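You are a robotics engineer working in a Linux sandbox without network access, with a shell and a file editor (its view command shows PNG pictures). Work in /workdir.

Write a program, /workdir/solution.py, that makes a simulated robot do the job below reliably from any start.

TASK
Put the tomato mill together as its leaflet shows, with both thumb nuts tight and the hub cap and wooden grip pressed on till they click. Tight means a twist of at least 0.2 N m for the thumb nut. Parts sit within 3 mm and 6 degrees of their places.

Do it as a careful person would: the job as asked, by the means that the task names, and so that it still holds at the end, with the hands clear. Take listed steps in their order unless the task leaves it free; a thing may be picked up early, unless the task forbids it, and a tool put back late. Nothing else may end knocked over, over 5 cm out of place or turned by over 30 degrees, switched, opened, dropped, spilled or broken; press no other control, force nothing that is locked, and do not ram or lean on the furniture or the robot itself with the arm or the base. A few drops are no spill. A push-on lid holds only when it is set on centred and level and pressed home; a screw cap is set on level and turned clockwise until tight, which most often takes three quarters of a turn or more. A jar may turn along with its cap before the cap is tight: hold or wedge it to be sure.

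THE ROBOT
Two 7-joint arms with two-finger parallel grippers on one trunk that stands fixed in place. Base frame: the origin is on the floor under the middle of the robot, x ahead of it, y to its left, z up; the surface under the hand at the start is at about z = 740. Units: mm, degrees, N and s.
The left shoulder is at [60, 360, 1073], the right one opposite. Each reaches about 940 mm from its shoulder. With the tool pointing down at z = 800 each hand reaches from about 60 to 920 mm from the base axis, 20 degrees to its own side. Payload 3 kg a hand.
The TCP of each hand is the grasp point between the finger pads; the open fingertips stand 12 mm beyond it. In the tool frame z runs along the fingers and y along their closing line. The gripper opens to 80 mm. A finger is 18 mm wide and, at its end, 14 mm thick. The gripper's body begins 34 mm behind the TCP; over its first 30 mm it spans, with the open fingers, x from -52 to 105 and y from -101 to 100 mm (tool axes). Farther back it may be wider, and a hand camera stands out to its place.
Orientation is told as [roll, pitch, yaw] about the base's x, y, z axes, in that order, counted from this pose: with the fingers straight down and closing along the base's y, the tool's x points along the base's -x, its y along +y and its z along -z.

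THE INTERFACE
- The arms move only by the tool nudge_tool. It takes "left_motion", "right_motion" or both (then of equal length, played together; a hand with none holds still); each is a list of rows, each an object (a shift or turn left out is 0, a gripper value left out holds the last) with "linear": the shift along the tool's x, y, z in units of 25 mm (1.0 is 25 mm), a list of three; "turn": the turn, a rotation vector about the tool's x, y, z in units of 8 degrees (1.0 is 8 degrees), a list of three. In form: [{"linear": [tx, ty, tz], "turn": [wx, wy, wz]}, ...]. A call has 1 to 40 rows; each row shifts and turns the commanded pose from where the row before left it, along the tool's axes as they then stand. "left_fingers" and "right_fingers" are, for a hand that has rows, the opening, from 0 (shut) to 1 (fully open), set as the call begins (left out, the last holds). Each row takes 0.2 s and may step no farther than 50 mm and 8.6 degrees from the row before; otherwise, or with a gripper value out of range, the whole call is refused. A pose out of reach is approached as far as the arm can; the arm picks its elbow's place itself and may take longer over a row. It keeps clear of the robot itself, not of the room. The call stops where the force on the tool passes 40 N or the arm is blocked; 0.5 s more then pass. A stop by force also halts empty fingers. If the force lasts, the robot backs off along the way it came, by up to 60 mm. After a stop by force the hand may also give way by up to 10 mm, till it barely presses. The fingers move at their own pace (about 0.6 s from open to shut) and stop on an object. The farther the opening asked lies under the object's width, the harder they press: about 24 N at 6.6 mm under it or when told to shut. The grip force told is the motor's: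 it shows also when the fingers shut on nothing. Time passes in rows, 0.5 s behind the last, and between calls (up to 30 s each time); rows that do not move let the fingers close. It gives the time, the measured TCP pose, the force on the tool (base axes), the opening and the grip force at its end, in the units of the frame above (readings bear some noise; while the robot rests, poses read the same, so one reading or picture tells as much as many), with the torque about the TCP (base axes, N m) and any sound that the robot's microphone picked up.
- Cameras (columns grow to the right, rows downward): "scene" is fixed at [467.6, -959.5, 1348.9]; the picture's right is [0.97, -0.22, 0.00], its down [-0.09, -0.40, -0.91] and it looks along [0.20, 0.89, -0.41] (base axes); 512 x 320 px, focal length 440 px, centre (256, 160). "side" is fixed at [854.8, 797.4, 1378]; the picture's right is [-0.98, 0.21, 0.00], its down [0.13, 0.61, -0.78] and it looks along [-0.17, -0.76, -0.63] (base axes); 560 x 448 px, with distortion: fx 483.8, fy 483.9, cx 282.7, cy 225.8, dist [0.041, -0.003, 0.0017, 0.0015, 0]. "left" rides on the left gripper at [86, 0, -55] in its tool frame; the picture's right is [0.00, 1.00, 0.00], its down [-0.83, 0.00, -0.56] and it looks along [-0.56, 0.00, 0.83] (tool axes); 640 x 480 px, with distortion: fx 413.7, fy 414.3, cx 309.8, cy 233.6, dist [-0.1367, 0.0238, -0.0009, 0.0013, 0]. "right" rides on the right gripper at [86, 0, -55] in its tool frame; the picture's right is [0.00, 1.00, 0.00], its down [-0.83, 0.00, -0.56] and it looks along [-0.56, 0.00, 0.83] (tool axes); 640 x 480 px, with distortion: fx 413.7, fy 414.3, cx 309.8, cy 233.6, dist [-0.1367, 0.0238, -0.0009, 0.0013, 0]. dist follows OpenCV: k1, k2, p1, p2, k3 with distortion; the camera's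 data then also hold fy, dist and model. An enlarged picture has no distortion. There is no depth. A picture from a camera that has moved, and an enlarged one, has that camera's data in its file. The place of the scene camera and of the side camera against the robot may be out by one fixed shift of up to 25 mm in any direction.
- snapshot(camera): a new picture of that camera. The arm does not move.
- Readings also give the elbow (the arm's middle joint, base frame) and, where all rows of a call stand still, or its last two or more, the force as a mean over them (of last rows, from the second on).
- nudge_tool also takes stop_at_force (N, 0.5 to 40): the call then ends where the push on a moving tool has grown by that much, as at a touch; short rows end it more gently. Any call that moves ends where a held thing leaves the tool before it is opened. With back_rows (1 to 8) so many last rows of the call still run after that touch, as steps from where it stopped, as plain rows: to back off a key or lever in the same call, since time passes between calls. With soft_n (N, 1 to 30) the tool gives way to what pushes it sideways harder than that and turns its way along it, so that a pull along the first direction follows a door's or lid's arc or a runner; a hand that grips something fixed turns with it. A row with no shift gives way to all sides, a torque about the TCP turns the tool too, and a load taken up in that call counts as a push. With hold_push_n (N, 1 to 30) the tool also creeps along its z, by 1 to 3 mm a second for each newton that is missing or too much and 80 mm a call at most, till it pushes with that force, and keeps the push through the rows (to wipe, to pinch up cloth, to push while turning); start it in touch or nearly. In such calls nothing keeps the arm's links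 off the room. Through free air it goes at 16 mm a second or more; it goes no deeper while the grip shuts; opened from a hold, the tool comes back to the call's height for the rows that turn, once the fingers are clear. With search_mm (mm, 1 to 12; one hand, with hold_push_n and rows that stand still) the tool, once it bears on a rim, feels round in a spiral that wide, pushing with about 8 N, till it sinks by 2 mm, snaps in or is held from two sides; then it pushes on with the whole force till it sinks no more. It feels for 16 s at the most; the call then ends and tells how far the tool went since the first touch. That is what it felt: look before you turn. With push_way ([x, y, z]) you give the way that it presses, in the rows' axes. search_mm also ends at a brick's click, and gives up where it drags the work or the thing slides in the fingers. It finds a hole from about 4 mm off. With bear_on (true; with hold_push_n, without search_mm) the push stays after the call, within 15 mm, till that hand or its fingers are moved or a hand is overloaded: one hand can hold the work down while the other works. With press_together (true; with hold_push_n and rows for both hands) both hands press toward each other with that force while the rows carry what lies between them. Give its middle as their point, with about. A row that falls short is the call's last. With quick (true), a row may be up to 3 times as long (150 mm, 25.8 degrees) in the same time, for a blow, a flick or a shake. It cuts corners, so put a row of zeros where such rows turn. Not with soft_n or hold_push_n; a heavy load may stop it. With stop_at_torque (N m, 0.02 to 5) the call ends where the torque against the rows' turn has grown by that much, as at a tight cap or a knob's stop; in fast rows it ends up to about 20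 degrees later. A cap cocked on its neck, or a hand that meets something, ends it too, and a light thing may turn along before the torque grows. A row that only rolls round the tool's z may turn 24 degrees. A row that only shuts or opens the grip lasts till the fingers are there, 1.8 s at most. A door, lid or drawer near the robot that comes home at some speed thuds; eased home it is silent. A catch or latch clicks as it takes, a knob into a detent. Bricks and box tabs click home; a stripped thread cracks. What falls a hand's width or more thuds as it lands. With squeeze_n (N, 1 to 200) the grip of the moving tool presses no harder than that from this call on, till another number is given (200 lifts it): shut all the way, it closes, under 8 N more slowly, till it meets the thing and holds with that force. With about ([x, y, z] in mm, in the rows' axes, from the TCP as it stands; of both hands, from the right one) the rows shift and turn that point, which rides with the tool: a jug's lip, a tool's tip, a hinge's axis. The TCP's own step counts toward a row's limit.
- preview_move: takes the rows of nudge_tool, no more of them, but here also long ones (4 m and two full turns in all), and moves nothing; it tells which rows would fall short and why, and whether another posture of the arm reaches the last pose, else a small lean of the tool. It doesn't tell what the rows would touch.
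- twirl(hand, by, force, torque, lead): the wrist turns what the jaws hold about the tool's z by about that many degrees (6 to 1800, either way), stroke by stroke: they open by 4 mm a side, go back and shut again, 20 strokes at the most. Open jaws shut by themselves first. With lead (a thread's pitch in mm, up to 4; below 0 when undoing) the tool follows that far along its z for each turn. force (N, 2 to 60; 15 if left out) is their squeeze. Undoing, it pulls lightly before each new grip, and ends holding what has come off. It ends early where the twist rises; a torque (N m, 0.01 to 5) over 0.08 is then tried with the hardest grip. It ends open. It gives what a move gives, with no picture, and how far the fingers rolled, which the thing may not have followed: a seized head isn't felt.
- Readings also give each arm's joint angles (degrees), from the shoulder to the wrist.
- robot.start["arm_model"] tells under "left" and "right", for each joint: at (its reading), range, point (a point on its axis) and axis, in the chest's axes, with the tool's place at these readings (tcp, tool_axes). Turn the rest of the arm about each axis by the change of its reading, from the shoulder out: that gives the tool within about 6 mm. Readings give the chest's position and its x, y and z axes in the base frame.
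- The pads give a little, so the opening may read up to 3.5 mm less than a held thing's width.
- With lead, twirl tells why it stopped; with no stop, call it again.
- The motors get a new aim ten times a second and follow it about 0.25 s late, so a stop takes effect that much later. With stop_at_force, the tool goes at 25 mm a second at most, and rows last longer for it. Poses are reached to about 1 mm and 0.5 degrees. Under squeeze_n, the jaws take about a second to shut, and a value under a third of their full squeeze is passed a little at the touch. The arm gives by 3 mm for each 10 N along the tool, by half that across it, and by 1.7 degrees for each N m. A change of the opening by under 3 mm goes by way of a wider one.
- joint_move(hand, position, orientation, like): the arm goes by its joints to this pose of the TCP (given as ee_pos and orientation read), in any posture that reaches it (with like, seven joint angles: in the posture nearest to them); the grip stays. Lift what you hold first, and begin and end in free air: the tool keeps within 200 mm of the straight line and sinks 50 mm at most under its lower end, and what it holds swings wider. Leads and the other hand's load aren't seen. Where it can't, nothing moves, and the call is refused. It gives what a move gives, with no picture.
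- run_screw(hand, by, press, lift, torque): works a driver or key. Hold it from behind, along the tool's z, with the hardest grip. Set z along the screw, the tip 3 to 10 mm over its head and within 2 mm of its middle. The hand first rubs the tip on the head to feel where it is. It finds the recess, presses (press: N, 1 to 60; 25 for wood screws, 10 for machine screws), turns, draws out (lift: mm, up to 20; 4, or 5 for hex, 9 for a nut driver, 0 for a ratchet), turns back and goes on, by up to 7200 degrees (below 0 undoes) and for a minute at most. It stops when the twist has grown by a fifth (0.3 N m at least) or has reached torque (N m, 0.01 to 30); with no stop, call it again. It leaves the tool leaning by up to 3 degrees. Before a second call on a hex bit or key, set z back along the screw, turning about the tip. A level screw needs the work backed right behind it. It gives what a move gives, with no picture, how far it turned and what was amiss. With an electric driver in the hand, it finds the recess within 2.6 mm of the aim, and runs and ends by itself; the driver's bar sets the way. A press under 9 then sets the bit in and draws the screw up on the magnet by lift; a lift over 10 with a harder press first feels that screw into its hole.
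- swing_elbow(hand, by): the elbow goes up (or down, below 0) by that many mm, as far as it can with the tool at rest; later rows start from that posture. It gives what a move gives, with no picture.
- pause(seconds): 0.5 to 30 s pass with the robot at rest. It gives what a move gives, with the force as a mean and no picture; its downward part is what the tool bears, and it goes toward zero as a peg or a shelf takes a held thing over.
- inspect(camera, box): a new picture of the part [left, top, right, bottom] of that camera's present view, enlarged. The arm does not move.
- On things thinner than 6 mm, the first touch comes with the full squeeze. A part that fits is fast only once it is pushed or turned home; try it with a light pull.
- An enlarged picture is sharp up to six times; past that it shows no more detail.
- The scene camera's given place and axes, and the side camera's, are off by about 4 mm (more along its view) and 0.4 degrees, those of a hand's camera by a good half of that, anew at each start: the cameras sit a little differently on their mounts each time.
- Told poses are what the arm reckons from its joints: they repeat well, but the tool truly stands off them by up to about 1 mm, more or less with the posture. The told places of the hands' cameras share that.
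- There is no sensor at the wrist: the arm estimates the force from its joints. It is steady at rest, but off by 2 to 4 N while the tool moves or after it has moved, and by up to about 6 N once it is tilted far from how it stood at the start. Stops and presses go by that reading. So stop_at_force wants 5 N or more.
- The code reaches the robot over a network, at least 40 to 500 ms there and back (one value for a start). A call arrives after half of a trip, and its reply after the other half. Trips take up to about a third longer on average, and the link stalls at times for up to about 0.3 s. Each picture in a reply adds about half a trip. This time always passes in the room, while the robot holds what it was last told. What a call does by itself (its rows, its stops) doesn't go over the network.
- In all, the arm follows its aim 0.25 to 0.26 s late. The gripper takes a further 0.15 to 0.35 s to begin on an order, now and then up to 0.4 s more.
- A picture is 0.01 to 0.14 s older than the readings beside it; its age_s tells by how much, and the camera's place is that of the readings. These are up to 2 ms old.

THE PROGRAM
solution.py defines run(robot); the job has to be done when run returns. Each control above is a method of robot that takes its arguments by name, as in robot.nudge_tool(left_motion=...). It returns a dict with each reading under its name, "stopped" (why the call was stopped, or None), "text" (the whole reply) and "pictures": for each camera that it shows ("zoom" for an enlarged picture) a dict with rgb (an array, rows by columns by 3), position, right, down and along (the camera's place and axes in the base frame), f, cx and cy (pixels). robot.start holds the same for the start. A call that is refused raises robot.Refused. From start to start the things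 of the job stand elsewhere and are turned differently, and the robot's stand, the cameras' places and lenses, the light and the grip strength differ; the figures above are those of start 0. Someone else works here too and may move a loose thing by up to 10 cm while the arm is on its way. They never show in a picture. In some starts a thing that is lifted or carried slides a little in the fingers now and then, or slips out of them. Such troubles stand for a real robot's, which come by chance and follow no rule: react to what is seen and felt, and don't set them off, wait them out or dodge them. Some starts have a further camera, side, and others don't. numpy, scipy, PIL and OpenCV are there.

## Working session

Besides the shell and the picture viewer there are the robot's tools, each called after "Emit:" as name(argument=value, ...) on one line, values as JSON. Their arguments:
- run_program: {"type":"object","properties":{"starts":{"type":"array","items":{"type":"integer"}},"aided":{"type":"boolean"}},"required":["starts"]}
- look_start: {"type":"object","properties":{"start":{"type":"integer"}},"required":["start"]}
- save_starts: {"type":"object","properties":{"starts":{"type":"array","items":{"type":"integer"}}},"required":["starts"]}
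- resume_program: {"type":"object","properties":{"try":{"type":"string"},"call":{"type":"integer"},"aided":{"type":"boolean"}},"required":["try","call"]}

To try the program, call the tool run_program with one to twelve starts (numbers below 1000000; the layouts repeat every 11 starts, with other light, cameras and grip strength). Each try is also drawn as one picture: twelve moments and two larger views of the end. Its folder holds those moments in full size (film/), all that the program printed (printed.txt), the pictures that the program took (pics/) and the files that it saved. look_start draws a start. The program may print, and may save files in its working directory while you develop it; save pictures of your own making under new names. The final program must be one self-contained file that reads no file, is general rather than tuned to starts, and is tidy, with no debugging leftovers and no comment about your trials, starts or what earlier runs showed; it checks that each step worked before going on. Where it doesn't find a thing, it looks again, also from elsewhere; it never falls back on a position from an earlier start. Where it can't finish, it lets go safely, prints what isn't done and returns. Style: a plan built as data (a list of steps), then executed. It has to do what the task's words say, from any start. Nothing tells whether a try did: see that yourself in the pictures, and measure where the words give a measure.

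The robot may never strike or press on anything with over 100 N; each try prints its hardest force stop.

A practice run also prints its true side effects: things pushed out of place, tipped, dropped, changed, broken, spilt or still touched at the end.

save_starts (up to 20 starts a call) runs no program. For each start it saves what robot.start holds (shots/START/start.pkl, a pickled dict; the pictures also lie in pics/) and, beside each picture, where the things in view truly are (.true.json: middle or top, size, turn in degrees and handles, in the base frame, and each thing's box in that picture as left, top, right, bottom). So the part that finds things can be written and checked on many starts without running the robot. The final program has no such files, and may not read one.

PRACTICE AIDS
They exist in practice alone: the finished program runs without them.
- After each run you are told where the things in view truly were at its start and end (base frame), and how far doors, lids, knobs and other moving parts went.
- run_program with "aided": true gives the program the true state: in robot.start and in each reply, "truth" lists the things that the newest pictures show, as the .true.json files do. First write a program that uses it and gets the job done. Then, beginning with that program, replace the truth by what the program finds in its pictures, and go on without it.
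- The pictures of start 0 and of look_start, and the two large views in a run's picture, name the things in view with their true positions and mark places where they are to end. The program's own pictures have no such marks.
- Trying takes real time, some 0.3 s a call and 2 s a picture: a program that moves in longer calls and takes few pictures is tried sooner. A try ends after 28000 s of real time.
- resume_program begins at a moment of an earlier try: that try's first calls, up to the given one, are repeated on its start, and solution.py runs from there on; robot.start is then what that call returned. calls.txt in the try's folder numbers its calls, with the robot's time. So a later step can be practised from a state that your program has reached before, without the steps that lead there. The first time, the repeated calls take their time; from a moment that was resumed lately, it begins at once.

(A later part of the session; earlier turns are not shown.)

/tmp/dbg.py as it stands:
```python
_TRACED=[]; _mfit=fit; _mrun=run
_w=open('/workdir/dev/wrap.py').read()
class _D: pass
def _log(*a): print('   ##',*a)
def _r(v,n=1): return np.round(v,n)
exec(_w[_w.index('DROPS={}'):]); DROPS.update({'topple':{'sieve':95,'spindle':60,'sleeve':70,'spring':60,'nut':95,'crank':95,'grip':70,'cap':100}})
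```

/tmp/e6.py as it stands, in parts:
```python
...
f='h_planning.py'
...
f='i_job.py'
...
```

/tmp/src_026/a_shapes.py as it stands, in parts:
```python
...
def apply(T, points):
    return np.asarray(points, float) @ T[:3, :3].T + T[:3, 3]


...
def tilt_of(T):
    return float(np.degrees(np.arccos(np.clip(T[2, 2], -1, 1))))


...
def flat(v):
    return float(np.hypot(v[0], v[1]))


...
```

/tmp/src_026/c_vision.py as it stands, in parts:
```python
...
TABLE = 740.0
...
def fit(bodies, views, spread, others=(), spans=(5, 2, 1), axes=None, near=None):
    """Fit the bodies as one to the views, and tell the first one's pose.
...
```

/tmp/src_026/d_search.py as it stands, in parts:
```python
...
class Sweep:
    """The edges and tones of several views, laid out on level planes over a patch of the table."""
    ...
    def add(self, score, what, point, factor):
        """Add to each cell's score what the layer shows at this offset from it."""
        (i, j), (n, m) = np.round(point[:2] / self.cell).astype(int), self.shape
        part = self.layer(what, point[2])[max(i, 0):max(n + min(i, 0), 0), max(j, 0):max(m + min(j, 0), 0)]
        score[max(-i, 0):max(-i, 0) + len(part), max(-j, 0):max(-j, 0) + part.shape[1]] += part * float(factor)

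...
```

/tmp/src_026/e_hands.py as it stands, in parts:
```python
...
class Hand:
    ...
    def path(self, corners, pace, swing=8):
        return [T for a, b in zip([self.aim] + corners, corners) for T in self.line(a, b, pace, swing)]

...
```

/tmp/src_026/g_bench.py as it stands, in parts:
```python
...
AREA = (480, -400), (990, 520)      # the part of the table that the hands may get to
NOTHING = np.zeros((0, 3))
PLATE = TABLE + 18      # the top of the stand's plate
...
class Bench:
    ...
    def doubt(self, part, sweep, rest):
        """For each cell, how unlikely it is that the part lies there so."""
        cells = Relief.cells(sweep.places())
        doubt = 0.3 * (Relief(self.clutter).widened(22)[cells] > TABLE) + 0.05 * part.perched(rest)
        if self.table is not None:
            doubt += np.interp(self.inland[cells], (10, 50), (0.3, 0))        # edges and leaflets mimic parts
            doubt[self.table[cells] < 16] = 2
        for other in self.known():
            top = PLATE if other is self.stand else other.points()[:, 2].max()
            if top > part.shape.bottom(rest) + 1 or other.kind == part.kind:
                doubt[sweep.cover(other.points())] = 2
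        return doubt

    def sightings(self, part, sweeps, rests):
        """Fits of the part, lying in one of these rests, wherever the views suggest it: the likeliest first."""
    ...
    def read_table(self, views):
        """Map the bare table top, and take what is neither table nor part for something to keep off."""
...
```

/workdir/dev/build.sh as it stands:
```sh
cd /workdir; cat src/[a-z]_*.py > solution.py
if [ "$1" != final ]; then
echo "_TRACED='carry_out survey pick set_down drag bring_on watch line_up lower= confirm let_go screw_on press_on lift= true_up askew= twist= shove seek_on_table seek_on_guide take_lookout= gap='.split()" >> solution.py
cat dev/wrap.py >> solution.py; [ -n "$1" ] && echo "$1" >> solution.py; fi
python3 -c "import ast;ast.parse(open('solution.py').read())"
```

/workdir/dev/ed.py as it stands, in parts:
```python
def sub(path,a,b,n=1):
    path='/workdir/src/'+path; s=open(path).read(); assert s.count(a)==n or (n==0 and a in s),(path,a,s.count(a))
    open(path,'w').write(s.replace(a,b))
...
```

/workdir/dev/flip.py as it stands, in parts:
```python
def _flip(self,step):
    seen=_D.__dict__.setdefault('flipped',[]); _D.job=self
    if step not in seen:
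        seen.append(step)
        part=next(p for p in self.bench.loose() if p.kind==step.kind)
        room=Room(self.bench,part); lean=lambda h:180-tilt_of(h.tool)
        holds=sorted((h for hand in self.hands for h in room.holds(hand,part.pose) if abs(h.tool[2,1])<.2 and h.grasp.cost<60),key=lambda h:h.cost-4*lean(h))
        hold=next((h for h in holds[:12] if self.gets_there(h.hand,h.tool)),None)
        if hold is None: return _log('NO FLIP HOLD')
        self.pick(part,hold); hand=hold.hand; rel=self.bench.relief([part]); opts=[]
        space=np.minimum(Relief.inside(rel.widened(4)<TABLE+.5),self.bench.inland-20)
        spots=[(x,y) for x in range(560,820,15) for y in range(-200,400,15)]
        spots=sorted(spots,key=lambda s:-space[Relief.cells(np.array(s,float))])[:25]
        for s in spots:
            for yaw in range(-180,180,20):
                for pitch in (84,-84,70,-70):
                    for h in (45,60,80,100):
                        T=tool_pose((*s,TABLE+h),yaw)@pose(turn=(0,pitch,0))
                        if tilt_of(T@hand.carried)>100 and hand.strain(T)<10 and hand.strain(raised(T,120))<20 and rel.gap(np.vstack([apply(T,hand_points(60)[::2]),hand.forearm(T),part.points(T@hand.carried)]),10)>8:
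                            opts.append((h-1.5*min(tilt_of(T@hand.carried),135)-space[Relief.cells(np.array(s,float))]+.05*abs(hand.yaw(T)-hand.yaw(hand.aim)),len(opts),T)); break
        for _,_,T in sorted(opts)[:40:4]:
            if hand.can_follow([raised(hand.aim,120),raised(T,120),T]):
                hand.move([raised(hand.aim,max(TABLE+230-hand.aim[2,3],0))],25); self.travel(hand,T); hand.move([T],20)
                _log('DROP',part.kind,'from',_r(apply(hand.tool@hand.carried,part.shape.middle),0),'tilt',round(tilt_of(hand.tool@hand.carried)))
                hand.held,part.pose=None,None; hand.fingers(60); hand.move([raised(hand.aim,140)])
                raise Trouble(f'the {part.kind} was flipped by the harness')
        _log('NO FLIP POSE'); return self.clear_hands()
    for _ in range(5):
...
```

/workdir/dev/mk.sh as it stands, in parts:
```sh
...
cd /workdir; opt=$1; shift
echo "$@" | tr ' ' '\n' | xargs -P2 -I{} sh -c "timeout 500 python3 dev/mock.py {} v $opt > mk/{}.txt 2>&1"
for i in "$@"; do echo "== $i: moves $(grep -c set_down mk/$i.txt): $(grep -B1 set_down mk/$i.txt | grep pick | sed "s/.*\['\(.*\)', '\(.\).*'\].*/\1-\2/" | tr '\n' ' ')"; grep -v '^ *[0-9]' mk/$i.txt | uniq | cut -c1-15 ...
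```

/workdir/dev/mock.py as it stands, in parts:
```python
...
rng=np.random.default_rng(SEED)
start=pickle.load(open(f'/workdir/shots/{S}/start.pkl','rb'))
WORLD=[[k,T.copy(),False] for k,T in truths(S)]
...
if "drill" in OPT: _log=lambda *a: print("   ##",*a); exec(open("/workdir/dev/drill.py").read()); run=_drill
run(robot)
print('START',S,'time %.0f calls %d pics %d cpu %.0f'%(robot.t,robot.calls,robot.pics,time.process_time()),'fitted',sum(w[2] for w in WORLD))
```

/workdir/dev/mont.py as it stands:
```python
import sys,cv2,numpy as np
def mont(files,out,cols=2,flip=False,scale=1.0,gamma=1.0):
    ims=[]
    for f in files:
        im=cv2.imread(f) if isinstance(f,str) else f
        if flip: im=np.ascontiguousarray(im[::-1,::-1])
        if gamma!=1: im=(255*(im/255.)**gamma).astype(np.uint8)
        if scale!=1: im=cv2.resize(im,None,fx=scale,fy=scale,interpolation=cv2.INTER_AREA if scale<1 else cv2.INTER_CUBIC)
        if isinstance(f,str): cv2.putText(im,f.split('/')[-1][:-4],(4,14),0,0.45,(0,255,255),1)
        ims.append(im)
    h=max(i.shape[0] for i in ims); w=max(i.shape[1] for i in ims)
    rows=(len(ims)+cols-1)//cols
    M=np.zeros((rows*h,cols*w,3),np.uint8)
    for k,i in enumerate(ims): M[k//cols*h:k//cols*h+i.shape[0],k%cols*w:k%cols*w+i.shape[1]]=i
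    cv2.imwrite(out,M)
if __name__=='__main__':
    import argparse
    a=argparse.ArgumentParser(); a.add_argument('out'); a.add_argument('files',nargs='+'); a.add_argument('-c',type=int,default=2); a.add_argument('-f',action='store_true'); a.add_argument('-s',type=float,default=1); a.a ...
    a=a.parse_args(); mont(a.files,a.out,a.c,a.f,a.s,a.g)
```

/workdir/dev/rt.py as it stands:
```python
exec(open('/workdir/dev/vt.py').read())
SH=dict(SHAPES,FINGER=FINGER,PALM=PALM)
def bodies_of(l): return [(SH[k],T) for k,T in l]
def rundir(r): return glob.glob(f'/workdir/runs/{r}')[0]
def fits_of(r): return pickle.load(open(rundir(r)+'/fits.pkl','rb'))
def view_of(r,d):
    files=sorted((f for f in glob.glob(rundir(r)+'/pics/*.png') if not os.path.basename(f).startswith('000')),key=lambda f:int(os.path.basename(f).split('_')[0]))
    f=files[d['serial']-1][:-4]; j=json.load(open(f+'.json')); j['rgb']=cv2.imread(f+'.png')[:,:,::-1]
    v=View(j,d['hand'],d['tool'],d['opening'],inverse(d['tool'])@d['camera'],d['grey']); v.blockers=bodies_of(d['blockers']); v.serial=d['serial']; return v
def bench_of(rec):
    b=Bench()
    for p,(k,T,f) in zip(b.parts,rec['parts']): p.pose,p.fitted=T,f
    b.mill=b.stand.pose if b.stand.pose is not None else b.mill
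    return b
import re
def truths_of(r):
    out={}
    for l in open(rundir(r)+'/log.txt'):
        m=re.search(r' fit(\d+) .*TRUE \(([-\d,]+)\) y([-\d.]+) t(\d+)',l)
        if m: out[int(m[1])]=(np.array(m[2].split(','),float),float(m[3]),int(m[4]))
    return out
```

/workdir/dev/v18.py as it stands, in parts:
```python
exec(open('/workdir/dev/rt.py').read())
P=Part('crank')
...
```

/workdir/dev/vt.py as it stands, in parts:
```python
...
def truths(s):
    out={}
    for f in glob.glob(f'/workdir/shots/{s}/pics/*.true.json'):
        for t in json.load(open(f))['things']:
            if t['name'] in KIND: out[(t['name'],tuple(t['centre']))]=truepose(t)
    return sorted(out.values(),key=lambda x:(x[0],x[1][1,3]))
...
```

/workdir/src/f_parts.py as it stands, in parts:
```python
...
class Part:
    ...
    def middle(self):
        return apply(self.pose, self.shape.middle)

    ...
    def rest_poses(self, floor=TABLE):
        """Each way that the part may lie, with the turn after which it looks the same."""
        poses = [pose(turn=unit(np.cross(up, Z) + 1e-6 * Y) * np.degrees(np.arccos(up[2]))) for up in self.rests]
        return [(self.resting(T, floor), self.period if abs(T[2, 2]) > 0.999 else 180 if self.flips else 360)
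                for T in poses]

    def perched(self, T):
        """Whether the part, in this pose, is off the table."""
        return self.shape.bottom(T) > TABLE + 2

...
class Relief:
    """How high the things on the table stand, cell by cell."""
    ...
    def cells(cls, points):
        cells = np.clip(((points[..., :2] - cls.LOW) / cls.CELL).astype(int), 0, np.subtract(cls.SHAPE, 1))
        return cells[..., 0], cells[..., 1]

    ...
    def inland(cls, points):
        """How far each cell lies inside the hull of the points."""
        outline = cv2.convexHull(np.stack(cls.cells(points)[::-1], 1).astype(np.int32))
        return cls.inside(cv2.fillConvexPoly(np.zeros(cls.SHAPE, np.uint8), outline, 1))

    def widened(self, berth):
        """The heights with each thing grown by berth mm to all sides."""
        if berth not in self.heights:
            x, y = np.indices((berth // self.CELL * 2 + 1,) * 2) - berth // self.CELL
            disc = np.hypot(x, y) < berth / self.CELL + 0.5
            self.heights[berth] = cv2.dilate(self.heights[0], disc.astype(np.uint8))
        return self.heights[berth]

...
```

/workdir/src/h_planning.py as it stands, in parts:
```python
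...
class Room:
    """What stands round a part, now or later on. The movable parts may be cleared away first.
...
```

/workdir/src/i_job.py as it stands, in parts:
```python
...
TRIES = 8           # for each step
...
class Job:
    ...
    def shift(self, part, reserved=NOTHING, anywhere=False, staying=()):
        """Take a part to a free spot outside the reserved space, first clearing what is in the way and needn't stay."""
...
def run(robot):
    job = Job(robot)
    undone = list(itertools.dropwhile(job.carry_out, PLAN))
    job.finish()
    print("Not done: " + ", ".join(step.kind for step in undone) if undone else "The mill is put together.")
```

View /workdir/v/c13.png

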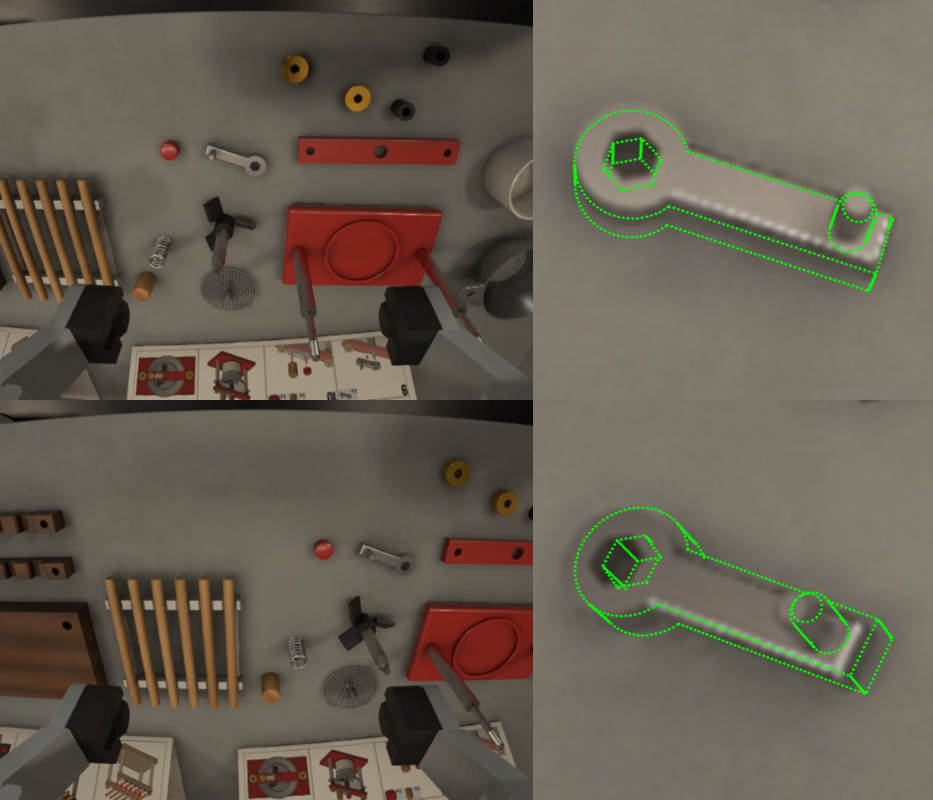

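```bash
cd /workdir; for d in runs/0[12]*_start*; do [ -f $d/log.txt ] && echo "$(basename $d) $(grep -m1 'search: missing' $d/log.txt | sed 's/.*missing//')"; done | awk '{printf "%s ; ", $0} END {print ""}' | fold -w 220; ls shots; sed -n 20,60p dev/vt.py | cut -c1-240
```

```text
017_start1  ; 017_start4  ; 017_start7  ; 018_start1  ; 018_start2  ; 018_start3  ; 018_start4  ; 018_start5  ; 018_start6  ; 018_start7  ; 018_start8  ; 019_start2  ; 020_start10  [] ; 020_start11  [] ; 020_start12  [] 
; 020_start2  [] ; 020_start4  [] ; 020_start9  [] ; 021_start11  [] ; 021_start12  [] ; 021_start13  [] ; 021_start14  ['stand', 'spring'] ; 021_start2  [] ; 021_start9  [] ; 023_start14  ['stand'] ; 023_start15  [] ; 0
23_start16  [] ; 023_start17  [] ; 023_start18  [] ; 023_start2  [] ; 024_start16  [] ; 024_start3  [] ; 025_start9  [] ; 026_start20  [] ; 026_start21  [] ; 026_start22  [] ; 026_start23  [] ; 026_start24  [] ; 026_star
t25  ['bowl'] ; 027_start13  ['crank'] ; 027_start16  [] ; 027_start19  [] ; 
0
1
10
11
12
13
14
15
16
17
18
19
2
3
4
5
6
7
8
9
    lo,hi=allp.min(0),allp.max(0); c=(lo+hi)/2; h=max(hi-lo)/2*1.15+4
    s=out/(2*h); M=np.array([[-s,0,out/2+s*c[0]],[0,-s,out/2+s*c[1]]])
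    im=cv2.warpAffine(im,M,(out,out),flags=cv2.INTER_CUBIC)
    for q in allp@M[:,:2].T+M[:,2]: cv2.circle(im,(int(q[0]*16),int(q[1]*16)),12,(0,255,0),-1,cv2.LINE_AA,4)
    return im
def survey(s,h): return [f[:-4] for f in sorted(glob.glob(f'/workdir/runs/008_start{s}/pics/*_{h}.png'))[1:3]]
def drawfingers(v,m):
    im=(255*(v.image/255)**.6).astype(np.uint8)[:,:,::-1].copy(); im=cv2.resize(im,None,fx=2,fy=2,interpolation=cv2.INTER_CUBIC); v.mount_at(m)
    for a,b in FINGER_EDGES:
        for s in (1,-1):
            p=(np.linspace(a,b,10)+(0,v.opening/2,0))*(1,s,1)
            for q in (v.project(apply(v.tool,p))+0.5)*2-0.5: cv2.circle(im,(int(q[0]*16),int(q[1]*16)),16,(0,255,0),-1,cv2.LINE_AA,4)
    return np.hstack([im[640:,60:380],im[640:,860:1180]])
KIND={'mill stand':'stand','catch cup':'cup','mill bowl':'bowl','sieve disc':'sieve','paddle spindle':'spindle','steel spring':'spring','bridge bar':'bridge','spacer sleeve':'sleeve','crank arm':'crank','thumb nut':'nut','hub cap':'cap','wo
def truepose(t):
    k=KIND[t['name']]; T=pose((t['centre'][0],t['centre'][1],t['foot_top_z'][0]),(0,0,t['yaw']))
    if k=='crank': T=T@pose((-22,0,0))
    if k=='spindle': T=T@pose((3.2,2.9,0))
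    return k,T
def truths(s):
    out={}
    for f in glob.glob(f'/workdir/shots/{s}/pics/*.true.json'):
        for t in json.load(open(f))['things']:
            if t['name'] in KIND: out[(t['name'],tuple(t['centre']))]=truepose(t)
    return sorted(out.values(),key=lambda x:(x[0],x[1][1,3]))
def surveyviews(s):
    views=[]
    for h in ('left','right'):
        vs=[loadview(p,h,79.9) for p in survey(s,h)]; m,f=find_mount(vs)
        for v in vs: v.mount_at(m); v.mount=m; v.mscore=f
        views+=vs
    return views
def mounts0():
    v=surveyviews(0); return {'left':v[0].mount,'right':v[2].mount}
def spindlefix(T): return T
def sviews(s):
    vs=surveyviews(s)
    for pair in (vs[:2],vs[2:]):
        g=np.mean([table_grey(v) for v in pair],0)
        for v in pair: v.grey=g
    return vs
```

```bash
cd /workdir; export OMP_NUM_THREADS=1 OPENBLAS_NUM_THREADS=1; python3 - <<'E'
exec(open('dev/ed.py').read())
sub('g_bench.py','''        doubt = 0.3 * (Relief(self.clutter).widened(22)[cells] > TABLE) + 0.05 * part.perched(rest)
''','''        clutter = self.clutter if self.mapped else NOTHING      # till then, it may be a missing part
        doubt = 0.3 * (Relief(clutter).widened(22)[cells] > TABLE) + 0.05 * part.perched(rest)
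''')
E
sed -i "s/seen=_D.__dict__.setdefault('flipped',\[\]); _D.job=self/seen=_FLIPPED; _D.job=self/; 1i _FLIPPED=[]" dev/flip.py
cat > /tmp/miss.py <<'E'
exec(open('/workdir/dev/rt.py').read())
for r in sys.argv[1:]:
    F=fits_of(r); rec=next(f for f in F if f['who']=='search'); S=int(r.split('start')[1])
    views=[view_of(r,d) for d in rec['views']]; sweeps=[Sweep(views,*AREA,c) for c in (1.5,3)]
    TR=truths(S) if os.path.exists(f'/workdir/shots/{S}') else []
    base=bench_of(rec); out=[]; done=set()
    for i,p0 in enumerate(base.parts):
        if p0.kind in done: continue
        done.add(p0.kind)
        b=bench_of(rec); p=b.parts[i]
        true=[apply(T,p.shape.middle) for k,T in TR if k==p.kind] if p.pose is None else [p.middle()]
        p.pose=None
        b.read_table(views)
        ss=b.sightings(p,sweeps,p.rest_poses()+(p.rest_poses(PLATE) if p.kind!='stand' else []))
        places=[]; rank=None
        for s in ss:
            at=apply(s.fit.pose,p.shape.middle)
            if all(flat(at-o)>25 for o in places):
                places.append(at)
                if rank is None and any(flat(at-t)<12 for t in true): rank=(len(places),round(s.merit,2),round(s.fit.quality,2),round(tilt_of(s.fit.pose)))
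        out.append(f'{p.kind}{"*"*(p0.pose is None)}:{rank}')
    print(r,' '.join(out).replace('np.float64',''),flush=True)
E
(timeout 560 python3 /tmp/miss.py 027_start13 023_start14 027_start16 026_start21 026_start23 > /tmp/m1.txt 2>&1 &  timeout 560 python3 /tmp/miss.py 026_start25 021_start14 027_start19 026_start22 026_start24 > /tmp/m2.txt 2>&1; wait); cat /tmp/m1.txt /tmp/m2.txt
```

```text
027_start13 stand:(1, 0.93, 0.48, 0) bridge:(1, 1.0, 0.62, 0) bowl:(1, 0.8, 0.55, 0) cup:(1, 1.01, 0.64, 0) spindle:(1, 0.78, 0.51, 0) sieve:(1, 0.79, 0.55, 0) crank*:(1, 0.8, 0.42, 0) grip:(1, 0.84, 0.58, 0) nut:(1, 0.95, 0.56, 0) sleeve:(1, 0.99, 0.59, 0) cap:(1, 0.83, 0.58, 0) spring:(3, 0.62, 0.49, 0)
023_start14 stand*:(1, 0.84, 0.39, 0) bridge:(1, 0.92, 0.54, 0) bowl:(1, 0.66, 0.42, 0) cup:(1, 0.89, 0.47, 0) spindle:(1, 0.67, 0.42, 0) sieve:(1, 0.74, 0.45, 0) crank:(1, 0.82, 0.47, 0) grip:(1, 0.64, 0.5, 0) nut:(1, 0.8, 0.46, 0) sleeve:(1, 0.84, 0.48, 0) cap:(1, 0.71, 0.47, 0) spring:(7, 0.57, 0.44, 0)
027_start16 stand:(1, 0.96, 0.56, 0) bridge:(1, 1.12, 0.83, 0) bowl:(1, 0.95, 0.58, 0) cup:(1, 1.11, 0.74, 0) spindle:(1, 0.87, 0.65, 0) sieve:(1, 0.84, 0.54, 0) crank:(1, 0.98, 0.59, 0) grip:(1, 1.06, 0.85, 0) nut:(1, 1.08, 0.74, 0) sleeve:(1, 1.1, 0.8, 0) cap:(1, 1.0, 0.75, 0) spring:(1, 0.72, 0.59, 0)
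026_start21 stand:(1, 0.93, 0.48, 0) bridge:(1, 0.99, 0.6, 0) bowl:(1, 0.9, 0.51, 0) cup:(1, 1.04, 0.69, 0) spindle:(1, 0.82, 0.54, 0) sieve:(1, 0.9, 0.57, 0) crank:(1, 0.89, 0.52, 0) grip:(1, 0.92, 0.72, 0) nut:(1, 0.91, 0.6, 0) sleeve:(1, 0.98, 0.63, 0) cap:(1, 0.88, 0.58, 0) spring:(4, 0.64, 0.57, 0)
026_start23 stand:(1, 0.9, 0.49, 0) bridge:(1, 1.06, 0.71, 0) bowl:(1, 0.85, 0.49, 0) cup:(1, 0.94, 0.54, 0) spindle:(1, 0.82, 0.56, 0) sieve:(1, 0.83, 0.56, 0) crank:(1, 0.89, 0.53, 0) grip:(1, 0.97, 0.78, 0) nut:(1, 0.94, 0.59, 0) sleeve:(1, 0.96, 0.6, 0) cap:(1, 0.87, 0.62, 0) spring:(1, 0.67, 0.55, 0)
026_start25 stand:(1, 0.89, 0.46, 0) bridge:(1, 0.91, 0.55, 0) bowl*:None cup:(1, 0.82, 0.57, 0) spindle:(1, 0.78, 0.49, 0) sieve:(1, 0.81, 0.44, 0) crank:(1, 0.84, 0.45, 0) grip:(1, 0.84, 0.62, 0) nut:(1, 0.86, 0.5, 0) sleeve:(1, 1.01, 0.59, 0) cap:(1, 0.82, 0.54, 0) spring:(2, 0.64, 0.48, 0)
021_start14 stand*:(1, 0.82, 0.38, 0) bridge:(1, 0.9, 0.5, 0) bowl:(1, 0.66, 0.43, 0) cup:(1, 0.88, 0.43, 0) spindle:(1, 0.67, 0.43, 0) sieve:(1, 0.74, 0.43, 0) crank:(1, 0.84, 0.49, 0) grip:(1, 0.63, 0.51, 0) nut:(1, 0.84, 0.54, 0) sleeve:(1, 0.83, 0.45, 0) cap:(1, 0.69, 0.47, 0) spring*:(9, 0.54, 0.43, 0)
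027_start19 stand:(1, 0.9, 0.48, 0) bridge:(1, 0.97, 0.62, 0) bowl:(1, 0.73, 0.51, 0) cup:(1, 0.99, 0.6, 0) spindle:(1, 0.82, 0.54, 0) sieve:(1, 0.85, 0.53, 0) crank:(1, 0.9, 0.51, 0) grip:(1, 0.86, 0.6, 0) nut:(1, 0.96, 0.58, 0) sleeve:(1, 1.01, 0.65, 0) cap:(1, 0.87, 0.59, 0) spring:(1, 0.69, 0.54, 0)
026_start22 stand:(1, 0.95, 0.49, 0) bridge:(1, 1.01, 0.66, 0) bowl:(1, 0.96, 0.57, 0) cup:(1, 1.1, 0.7, 0) spindle:(1, 0.81, 0.5, 0) sieve:(1, 0.77, 0.46, 0) crank:(1, 0.87, 0.44, 165) grip:(1, 0.83, 0.61, 0) nut:(1, 0.88, 0.52, 0) sleeve:(1, 0.94, 0.64, 0) cap:(1, 0.79, 0.53, 0) spring:(1, 0.7, 0.5, 0)
026_start24 stand:(1, 0.91, 0.51, 0) bridge:(1, 1.06, 0.69, 0) bowl:(1, 0.74, 0.51, 0) cup:(1, 1.06, 0.66, 0) spindle:(1, 0.79, 0.51, 0) sieve:(1, 0.74, 0.48, 0) crank:(1, 0.84, 0.49, 0) grip:(1, 0.86, 0.62, 0) nut:(1, 0.99, 0.63, 0) sleeve:(1, 0.97, 0.68, 0) cap:(1, 0.93, 0.65, 0) spring:(4, 0.62, 0.47, 0)
```

```bash
cd /workdir; export OMP_NUM_THREADS=1 OPENBLAS_NUM_THREADS=1; cat > /tmp/miss2.py <<'E'
exec(open('/workdir/dev/rt.py').read())
for r in sys.argv[1:]:
    F=fits_of(r); rec=next(f for f in F if f['who']=='search')
    views=[view_of(r,d) for d in rec['views']]; sweeps=[Sweep(views,*AREA,c) for c in (1.5,3)]
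    b=bench_of(rec); p=next(p for p in b.parts if p.kind=='spring'); true=p.middle().round() if p.pose is not None else None; p.pose=None
    b.read_table(views); rel=Relief(b.clutter).widened(22)
    lab,n=ndimage.label(Relief(b.clutter).widened(2)>TABLE)
    print(r,'true',true,'patches',[(int((lab==i).sum()*4),(np.argwhere(lab==i).mean(0)*2+Relief.LOW).round().tolist()) for i in range(1,n+1)])
    for s in b.sightings(p,sweeps,p.rest_poses()+p.rest_poses(PLATE))[:9]:
        at=apply(s.fit.pose,p.shape.middle); print('   ',at.round(),round(tilt_of(s.fit.pose)),'m%.2f sc%.2f q%.2f'%(s.merit,s.score,s.fit.quality),'clutter' if rel[Relief.cells(at)]>TABLE else '','inland',int(b.inland[Relief.cells(at)]))
E
python3 /tmp/miss2.py 021_start14 026_start21 026_start24 027_start13
```

```text
021_start14 true None patches [(37184, [812.0, -293.0]), (29028, [798.0, 114.0])]
    [ 856. -253.  751.] 89 m0.66 sc0.67 q0.42 clutter inland 97
    [ 736. -253.  750.] 90 m0.65 sc0.66 q0.43 clutter inland 97
    [ 750. -253.  750.] 91 m0.65 sc0.63 q0.45 clutter inland 97
    [ 736. -281.  750.] 90 m0.64 sc0.66 q0.41 clutter inland 70
    [ 857. -282.  750.] 90 m0.62 sc0.64 q0.40 clutter inland 68
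    [ 841. -251.  769.] 89 m0.62 sc0.64 q0.39 clutter inland 99
    [756. 242. 750.] 90 m0.59 sc0.66 q0.32 clutter inland 200
    [ 727. -284.  768.] 90 m0.58 sc0.61 q0.35 clutter inland 68
    [ 726. -255.  768.] 90 m0.58 sc0.63 q0.33 clutter inland 95
026_start21 true [ 900. -179.  760.] patches [(40548, [819.0, -284.0])]
    [ 737. -250.  750.] 89 m0.70 sc0.73 q0.44 clutter inland 78
    [ 870. -279.  750.] 89 m0.69 sc0.64 q0.51 clutter inland 51
    [ 868. -248.  769.] 88 m0.66 sc0.62 q0.48 clutter inland 72
    [ 855. -249.  768.] 90 m0.66 sc0.64 q0.45 clutter inland 80
    [ 858. -278.  750.] 89 m0.66 sc0.69 q0.41 clutter inland 51
    [ 900. -179.  760.] 0 m0.64 sc0.50 q0.57 clutter inland 43
    [ 750. -279.  750.] 89 m0.64 sc0.62 q0.44 clutter inland 51
    [ 737. -279.  750.] 89 m0.63 sc0.68 q0.38 clutter inland 51
    [ 855. -275.  768.] 89 m0.62 sc0.60 q0.44 clutter inland 55
026_start24 true [ 813. -141.  760.] patches [(35224, [816.0, -293.0]), (1336, [818.0, -145.0])]
    [ 737. -250.  750.] 89 m0.70 sc0.67 q0.50 clutter inland 93
    [ 859. -278.  750.] 89 m0.66 sc0.65 q0.45 clutter inland 66
    [ 737. -277.  750.] 89 m0.66 sc0.68 q0.42 clutter inland 66
    [ 872. -278.  750.] 90 m0.63 sc0.64 q0.41 clutter inland 64
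    [ 813. -141.  760.] 0 m0.62 sc0.56 q0.47 clutter inland 141
    [ 728. -248.  769.] 88 m0.62 sc0.58 q0.45 clutter inland 95
    [ 741. -249.  768.] 90 m0.61 sc0.56 q0.45 clutter inland 93
    [649. 130. 750.] 91 m0.60 sc0.67 q0.33  inland 95
    [ 741. -275.  768.] 90 m0.60 sc0.55 q0.44 clutter inland 68
027_start13 true [ 814. -141.  760.] patches [(2388, [693.0, -42.0]), (34776, [816.0, -293.0]), (1360, [820.0, -144.0])]
    [ 737. -237.  750.] 91 m0.64 sc0.69 q0.37 clutter inland 103
    [ 870. -276.  750.] 90 m0.63 sc0.61 q0.44 clutter inland 66
    [ 814. -141.  760.] 0 m0.62 sc0.54 q0.49 clutter inland 137
    [ 737. -266.  750.] 91 m0.59 sc0.64 q0.34 clutter inland 76
    [649. 131. 750.] 91 m0.58 sc0.67 q0.30  inland 95
    [ 751. -249.  750.] 90 m0.57 sc0.61 q0.35 clutter inland 91
    [ 737. -293.  750.] 90 m0.57 sc0.62 q0.34 clutter inland 49
    [ 729. -252.  768.] 90 m0.57 sc0.64 q0.31 clutter inland 87
    [ 728. -224.  768.] 91 m0.56 sc0.66 q0.29 clutter inland 114
```

```bash
cd /workdir; export OMP_NUM_THREADS=1 OPENBLAS_NUM_THREADS=1; python3 - <<'E'
exec(open('dev/ed.py').read())
sub('g_bench.py','''        clutter = self.clutter if self.mapped else NOTHING      # till then, it may be a missing part
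        doubt = 0.3 * (Relief(clutter).widened(22)[cells] > TABLE) + 0.05 * part.perched(rest)
''','''        foreign = self.mapped or rest[2, 2] < 0.99      # till all parts are found, an upright one may pass for clutter
        doubt = 0.3 * foreign * (Relief(self.clutter).widened(22)[cells] > TABLE) + 0.05 * part.perched(rest)
''')
E
awk 'length>120' src/*.py
sed -i "s/if p0.kind in done: continue/if p0.kind in done or p0.kind not in ('spring','crank','grip','cap'): continue/" /tmp/miss.py
(timeout 500 python3 /tmp/miss.py 027_start13 023_start14 026_start21 026_start22 > /tmp/m1.txt 2>&1 &  timeout 500 python3 /tmp/miss.py 026_start25 021_start14 026_start24 > /tmp/m2.txt 2>&1; wait); cat /tmp/m1.txt /tmp/m2.txt
sh dev/build.sh "TRIES=4; FLIPS='cap nut crank grip sieve'.split()"; cat dev/flip.py >> solution.py; head -4 dev/flip.py
```

```text
027_start13 crank*:(1, 0.8, 0.42, 0) grip:(1, 0.84, 0.58, 0) cap:(1, 0.83, 0.58, 0) spring:(1, 0.62, 0.49, 0)
023_start14 crank:(1, 0.82, 0.47, 0) grip:(1, 0.64, 0.5, 0) cap:(1, 0.71, 0.47, 0) spring:(4, 0.57, 0.44, 0)
026_start21 crank:(1, 0.89, 0.52, 0) grip:(1, 0.92, 0.72, 0) cap:(1, 0.88, 0.58, 0) spring:(1, 0.64, 0.57, 0)
026_start22 crank:(1, 0.87, 0.5, 0) grip:(1, 0.83, 0.61, 0) cap:(1, 0.79, 0.53, 0) spring:(1, 0.7, 0.5, 0)
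026_start25 crank:(1, 0.84, 0.45, 0) grip:(1, 0.84, 0.62, 0) cap:(1, 0.82, 0.54, 0) spring:(1, 0.64, 0.48, 0)
021_start14 crank:(1, 0.84, 0.49, 0) grip:(1, 0.63, 0.51, 0) cap:(1, 0.69, 0.47, 0) spring*:(5, 0.54, 0.43, 0)
026_start24 crank:(1, 0.84, 0.49, 0) grip:(1, 0.86, 0.62, 0) cap:(1, 0.93, 0.65, 0) spring:(1, 0.62, 0.47, 0)
_FLIPPED=[]
def _flip(self,step):
    seen=_FLIPPED; _D.job=self
    if step not in seen:
```

```bash
cd /workdir; export OMP_NUM_THREADS=1 OPENBLAS_NUM_THREADS=1; python3 - <<'E'
s=open('dev/mock.py').read()
if "'flip' in OPT" not in s:
    s=s.replace("run(robot)\nprint('START'","if 'flip' in OPT:\n    _log=lambda *a: print('   ##',*a,flush=True); _r=lambda v,n=0: np.round(v); _D=type('D',(),{}); TRIES=4; FLIPS='cap nut crank grip sieve'.split(); exec(open('/workdir/dev/flip.py').read())\nrun(robot)\nprint('START'")
    open('dev/mock.py','w').write(s)
E
(timeout 280 python3 -u dev/mock.py 5 v flip > mk/f5.txt 2>&1 & timeout 280 python3 -u dev/mock.py 8 v flip > mk/f8.txt 2>&1; wait); cut -c1-130 mk/f5.txt | grep -v "survey\|carry_out"; echo; cut -c1-130 mk/f8.txt | grep -v "^ *[0-9]"
```

```text
    16 pick       ['bridge', 'left']  17s cpu 0.1  tool [698.  87. 768.] yaw -87 lean 0
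    32 set_down   ['left', 'left']  11s cpu 0.2  tool [661. -99. 799.] yaw -107 lean 0
    43 drag       ['left']  26s cpu 0.2  tool [717. 110. 955.] yaw 83 lean 0
    69 pick       ['cap', 'right']  17s cpu 0.2  tool [ 606. -132.  770.] yaw -15 lean 13
   ## NO FLIP POSE
    88 set_down   ['right', 'right']  8s cpu 0.2  tool [ 585. -117.  801.] yaw -15 lean 13
    97 pick       ['nut', 'left']  19s cpu 0.2  tool [624.  71. 770.] yaw 7 lean 26
   ## DROP nut from [644.  52. 800.] tilt 110
   !! dropped nut 44.8
nut: the nut was flipped by the harness
   162 pick       ['nut', 'left']  14s cpu 0.1  tool [646.  51. 773.] yaw -20 lean 13
   176 set_down   ['left', 'left']  10s cpu 0.2  tool [629.  70. 796.] yaw -100 lean 45
   ## RIGHTED nut
   200 pick       ['crank', 'left']  15s cpu 0.1  tool [600. -12. 771.] yaw -64 lean 26
   ## NO FLIP POSE
   217 set_down   ['left', 'left']  8s cpu 0.1  tool [618.  -7. 800.] yaw -64 lean 26
   227 pick       ['grip', 'right']  23s cpu 0.2  tool [ 781. -138.  786.] yaw 198 lean 38
   ## DROP grip from [647. 160. 840.] tilt 108
   !! dropped grip 83.7
grip: the grip was flipped by the harness
   292 pick       ['grip', 'right']  19s cpu 0.4  tool [648. 154. 772.] yaw 100 lean 26
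   311 set_down   ['right', 'right']  12s cpu 0.4  tool [635.  17. 807.] yaw 160 lean 58
   ## RIGHTED grip
   ## NO FLIP HOLD
The mill is put together.
START 5 time 342 calls 197 pics 41 cpu 19 fitted 0

   ## NO FLIP POSE
   ## DROP nut from [660. 145. 800.] tilt 110
   !! dropped nut 44.8
nut: the nut was flipped by the harness
   !! dropped nut 2.3
   ## RIGHTED nut
   ## NO FLIP POSE
   ## DROP grip from [679.  85. 822.] tilt 110
   !! dropped grip 65.6
grip: the grip was flipped by the harness
   ## RIGHTED grip
   ## NO FLIP HOLD
The mill is put together.
START 8 time 331 calls 192 pics 41 cpu 14 fitted 0
```

```bash
cd /workdir; export OMP_NUM_THREADS=1 OPENBLAS_NUM_THREADS=1; python3 - <<'E'
s=open('dev/flip.py').read()
s=s.replace("        room=Room(self.bench,part);","        if step.kind=='sieve': self.shift(part)\n        room=Room(self.bench,part);")
s=s.replace("(84,-84,70,-70)","(84,-84,70,-70,98,-98,110,-110)").replace("(45,60,80,100)","(45,60,80,100,120,150)").replace("hand.carried)>100","hand.carried)>92").replace("opts.append((h-1.5*","opts.append((.7*h-1.5*")
s=s.replace("range(-180,180,20)","range(-180,180,30)").replace("[:25]","[:40:2]")
open('dev/flip.py','w').write(s)
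E
(timeout 280 python3 -u dev/mock.py 5 v flip > mk/f5.txt 2>&1 & timeout 280 python3 -u dev/mock.py 8 v flip > mk/f8.txt 2>&1; wait); cut -c1-130 mk/f5.txt | grep -v "survey\|carry_out"; echo; cut -c1-130 mk/f8.txt | grep -v "^ *[0-9]"
```

```text
    16 pick       ['bridge', 'left']  17s cpu 0.1  tool [698.  87. 768.] yaw -87 lean 0
    32 set_down   ['left', 'left']  11s cpu 0.2  tool [661. -99. 799.] yaw -107 lean 0
    43 drag       ['left']  26s cpu 0.3  tool [717. 110. 955.] yaw 83 lean 0
    69 pick       ['cap', 'right']  17s cpu 0.2  tool [ 606. -132.  770.] yaw -15 lean 13
   ## DROP cap from [ 733. -130.  819.] tilt 97
   !! dropped cap 68.6
cap: the cap was flipped by the harness
   128 pick       ['spindle', 'right']  15s cpu 0.1  tool [779. -70. 828.] yaw 60 lean 0
   143 set_down   ['right', 'right']  11s cpu 0.1  tool [642. 157. 860.] yaw 40 lean 0
   154 pick       ['spring', 'right']  15s cpu 0.1  tool [ 689. -164.  794.] yaw 36 lean 0
   169 set_down   ['right', 'right']  9s cpu 0.1  tool [ 601. -139.  826.] yaw 36 lean 0
   178 pick       ['cap', 'right']  16s cpu 0.1  tool [ 731. -130.  772.] yaw -31 lean 13
   194 set_down   ['right', 'right']  13s cpu 0.2  tool [630.  17. 798.] yaw 149 lean 45
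   ## RIGHTED cap
   221 pick       ['nut', 'right']  20s cpu 0.2  tool [625.  69. 770.] yaw 37 lean 26
   ## DROP nut from [630.  70. 800.] tilt 110
   !! dropped nut 44.9
nut: the nut was flipped by the harness
   288 pick       ['nut', 'right']  22s cpu 0.2  tool [629.  70. 772.] yaw 180 lean 45
   310 set_down   ['right', 'right']  12s cpu 0.2  tool [614.  65. 801.] yaw 40 lean 29
   ## RIGHTED nut
   338 pick       ['crank', 'right']  18s cpu 0.2  tool [596. -12. 771.] yaw 56 lean 26
   ## DROP crank from [752. -54. 835.] tilt 110
   !! dropped crank 66.5
crank: the crank was flipped by the harness
   398 pick       ['grip', 'right']  14s cpu 0.1  tool [ 786. -136.  786.] yaw 33 lean 0
   412 set_down   ['right', 'right']  10s cpu 0.1  tool [651.  41. 818.] yaw 33 lean 0
   422 pick       ['crank', 'right']  16s cpu 0.1  tool [763. -28. 771.] yaw 103 lean 20
   439 set_down   ['right', 'right']  11s cpu 0.1  tool [596. -67. 802.] yaw 63 lean 20
   450 pick       ['crank', 'left']  20s cpu 0.2  tool [595. -61. 774.] yaw -27 lean 20
   470 set_down   ['left', 'left']  12s cpu 0.2  tool [584. -57. 797.] yaw -187 lean 46
   ## RIGHTED crank
   497 pick       ['grip', 'left']  20s cpu 0.2  tool [649.  37. 784.] yaw -117 lean 45
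   ## DROP grip from [ 782. -110.  864.] tilt 129
   !! dropped grip 105.3
grip: the grip was flipped by the harness
   553 pick       ['grip', 'right']  14s cpu 0.1  tool [ 783. -109.  772.] yaw 2 lean 14
   567 set_down   ['right', 'right']  11s cpu 0.2  tool [724. -72. 807.] yaw -78 lean 61
   ## RIGHTED grip
   596 pick       ['cap', 'left']  19s cpu 0.2  tool [641.  11. 769.] yaw -1 lean 0
   615 set_down   ['left', 'left']  12s cpu 0.2  tool [581. 251. 800.] yaw -1 lean 0
   627 pick       ['nut', 'left']  15s cpu 0.2  tool [621.  71. 769.] yaw 40 lean 0
   642 set_down   ['left', 'left']  12s cpu 0.3  tool [591. 411. 801.] yaw -0 lean 0
   657 pick       ['sieve', 'right']  22s cpu 0.3  tool [888. -90. 777.] yaw 191 lean 38
   679 set_down   ['right', 'right']  12s cpu 0.2  tool [605.  48. 805.] yaw 191 lean 38
   691 pick       ['sieve', 'right']  14s cpu 0.2  tool [619.  51. 773.] yaw 191 lean 45
   ## DROP sieve from [815. -87. 864.] tilt 129
   !! dropped sieve 97.5
sieve: the sieve was flipped by the harness
   746 pick       ['sieve', 'right']  17s cpu 0.2  tool [ 816. -111.  788.] yaw -90 lean 45
   763 set_down   ['right', 'right']  11s cpu 0.2  tool [618.  51. 837.] yaw 10 lean 44
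   ## RIGHTED sieve
The mill is put together.
START 5 time 790 calls 460 pics 92 cpu 80 fitted 0

   ## DROP cap from [658. 150. 819.] tilt 97
   !! dropped cap 68.4
cap: the cap was flipped by the harness
   ## RIGHTED cap
   ## DROP nut from [630. 347. 800.] tilt 110
   !! dropped nut 44.9
nut: the nut was flipped by the harness
   !! dropped nut 2.4
   ## RIGHTED nut
   ## DROP crank from [664.  -9. 840.] tilt 110
   !! dropped crank 69.9
crank: the crank was flipped by the harness
   !! hands close right
   !! hands close right
   !! hands close right
   ## RIGHTED crank
   ## DROP grip from [612. -92. 802.] tilt 110
   !! dropped grip 45.6
grip: the grip was flipped by the harness
   ## RIGHTED grip
   ## DROP sieve from [ 823. -110.  864.] tilt 129
   !! dropped sieve 97.4
sieve: the sieve was flipped by the harness
   ## RIGHTED sieve
The mill is put together.
START 8 time 649 calls 378 pics 80 cpu 39 fitted 0
```

```bash
cd /workdir; grep -B4 -A6 "hands close" mk/f8.txt | cut -c1-130; sh dev/build.sh "TRIES=4; FLIPS='cap nut crank grip sieve'.split()"; cat dev/flip.py >> solution.py
```

```text
crank: the crank was flipped by the harness
   298 survey     ['crank', 'left']  23s cpu 0.2  tool [574.  63. 898.] yaw -30 lean 14
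   321 pick       ['crank', 'right']  20s cpu 0.1  tool [663.  10. 774.] yaw 40 lean 20
   341 set_down   ['right', 'right']  10s cpu 0.3  tool [642.  -4. 797.] yaw 120 lean 46
   !! hands close right
   !! hands close right
   !! hands close right
   ## RIGHTED crank
   263 carry_out  ['crank', 'left']  98s cpu 5.1  tool [ 460.  340. 1103.] yaw 0 lean 0
   360 pick       ['grip', 'right']  15s cpu 0.1  tool [ 856. -164.  785.] yaw -21 lean 26
   ## DROP grip from [612. -92. 802.] tilt 110
   !! dropped grip 45.6
grip: the grip was flipped by the harness
```

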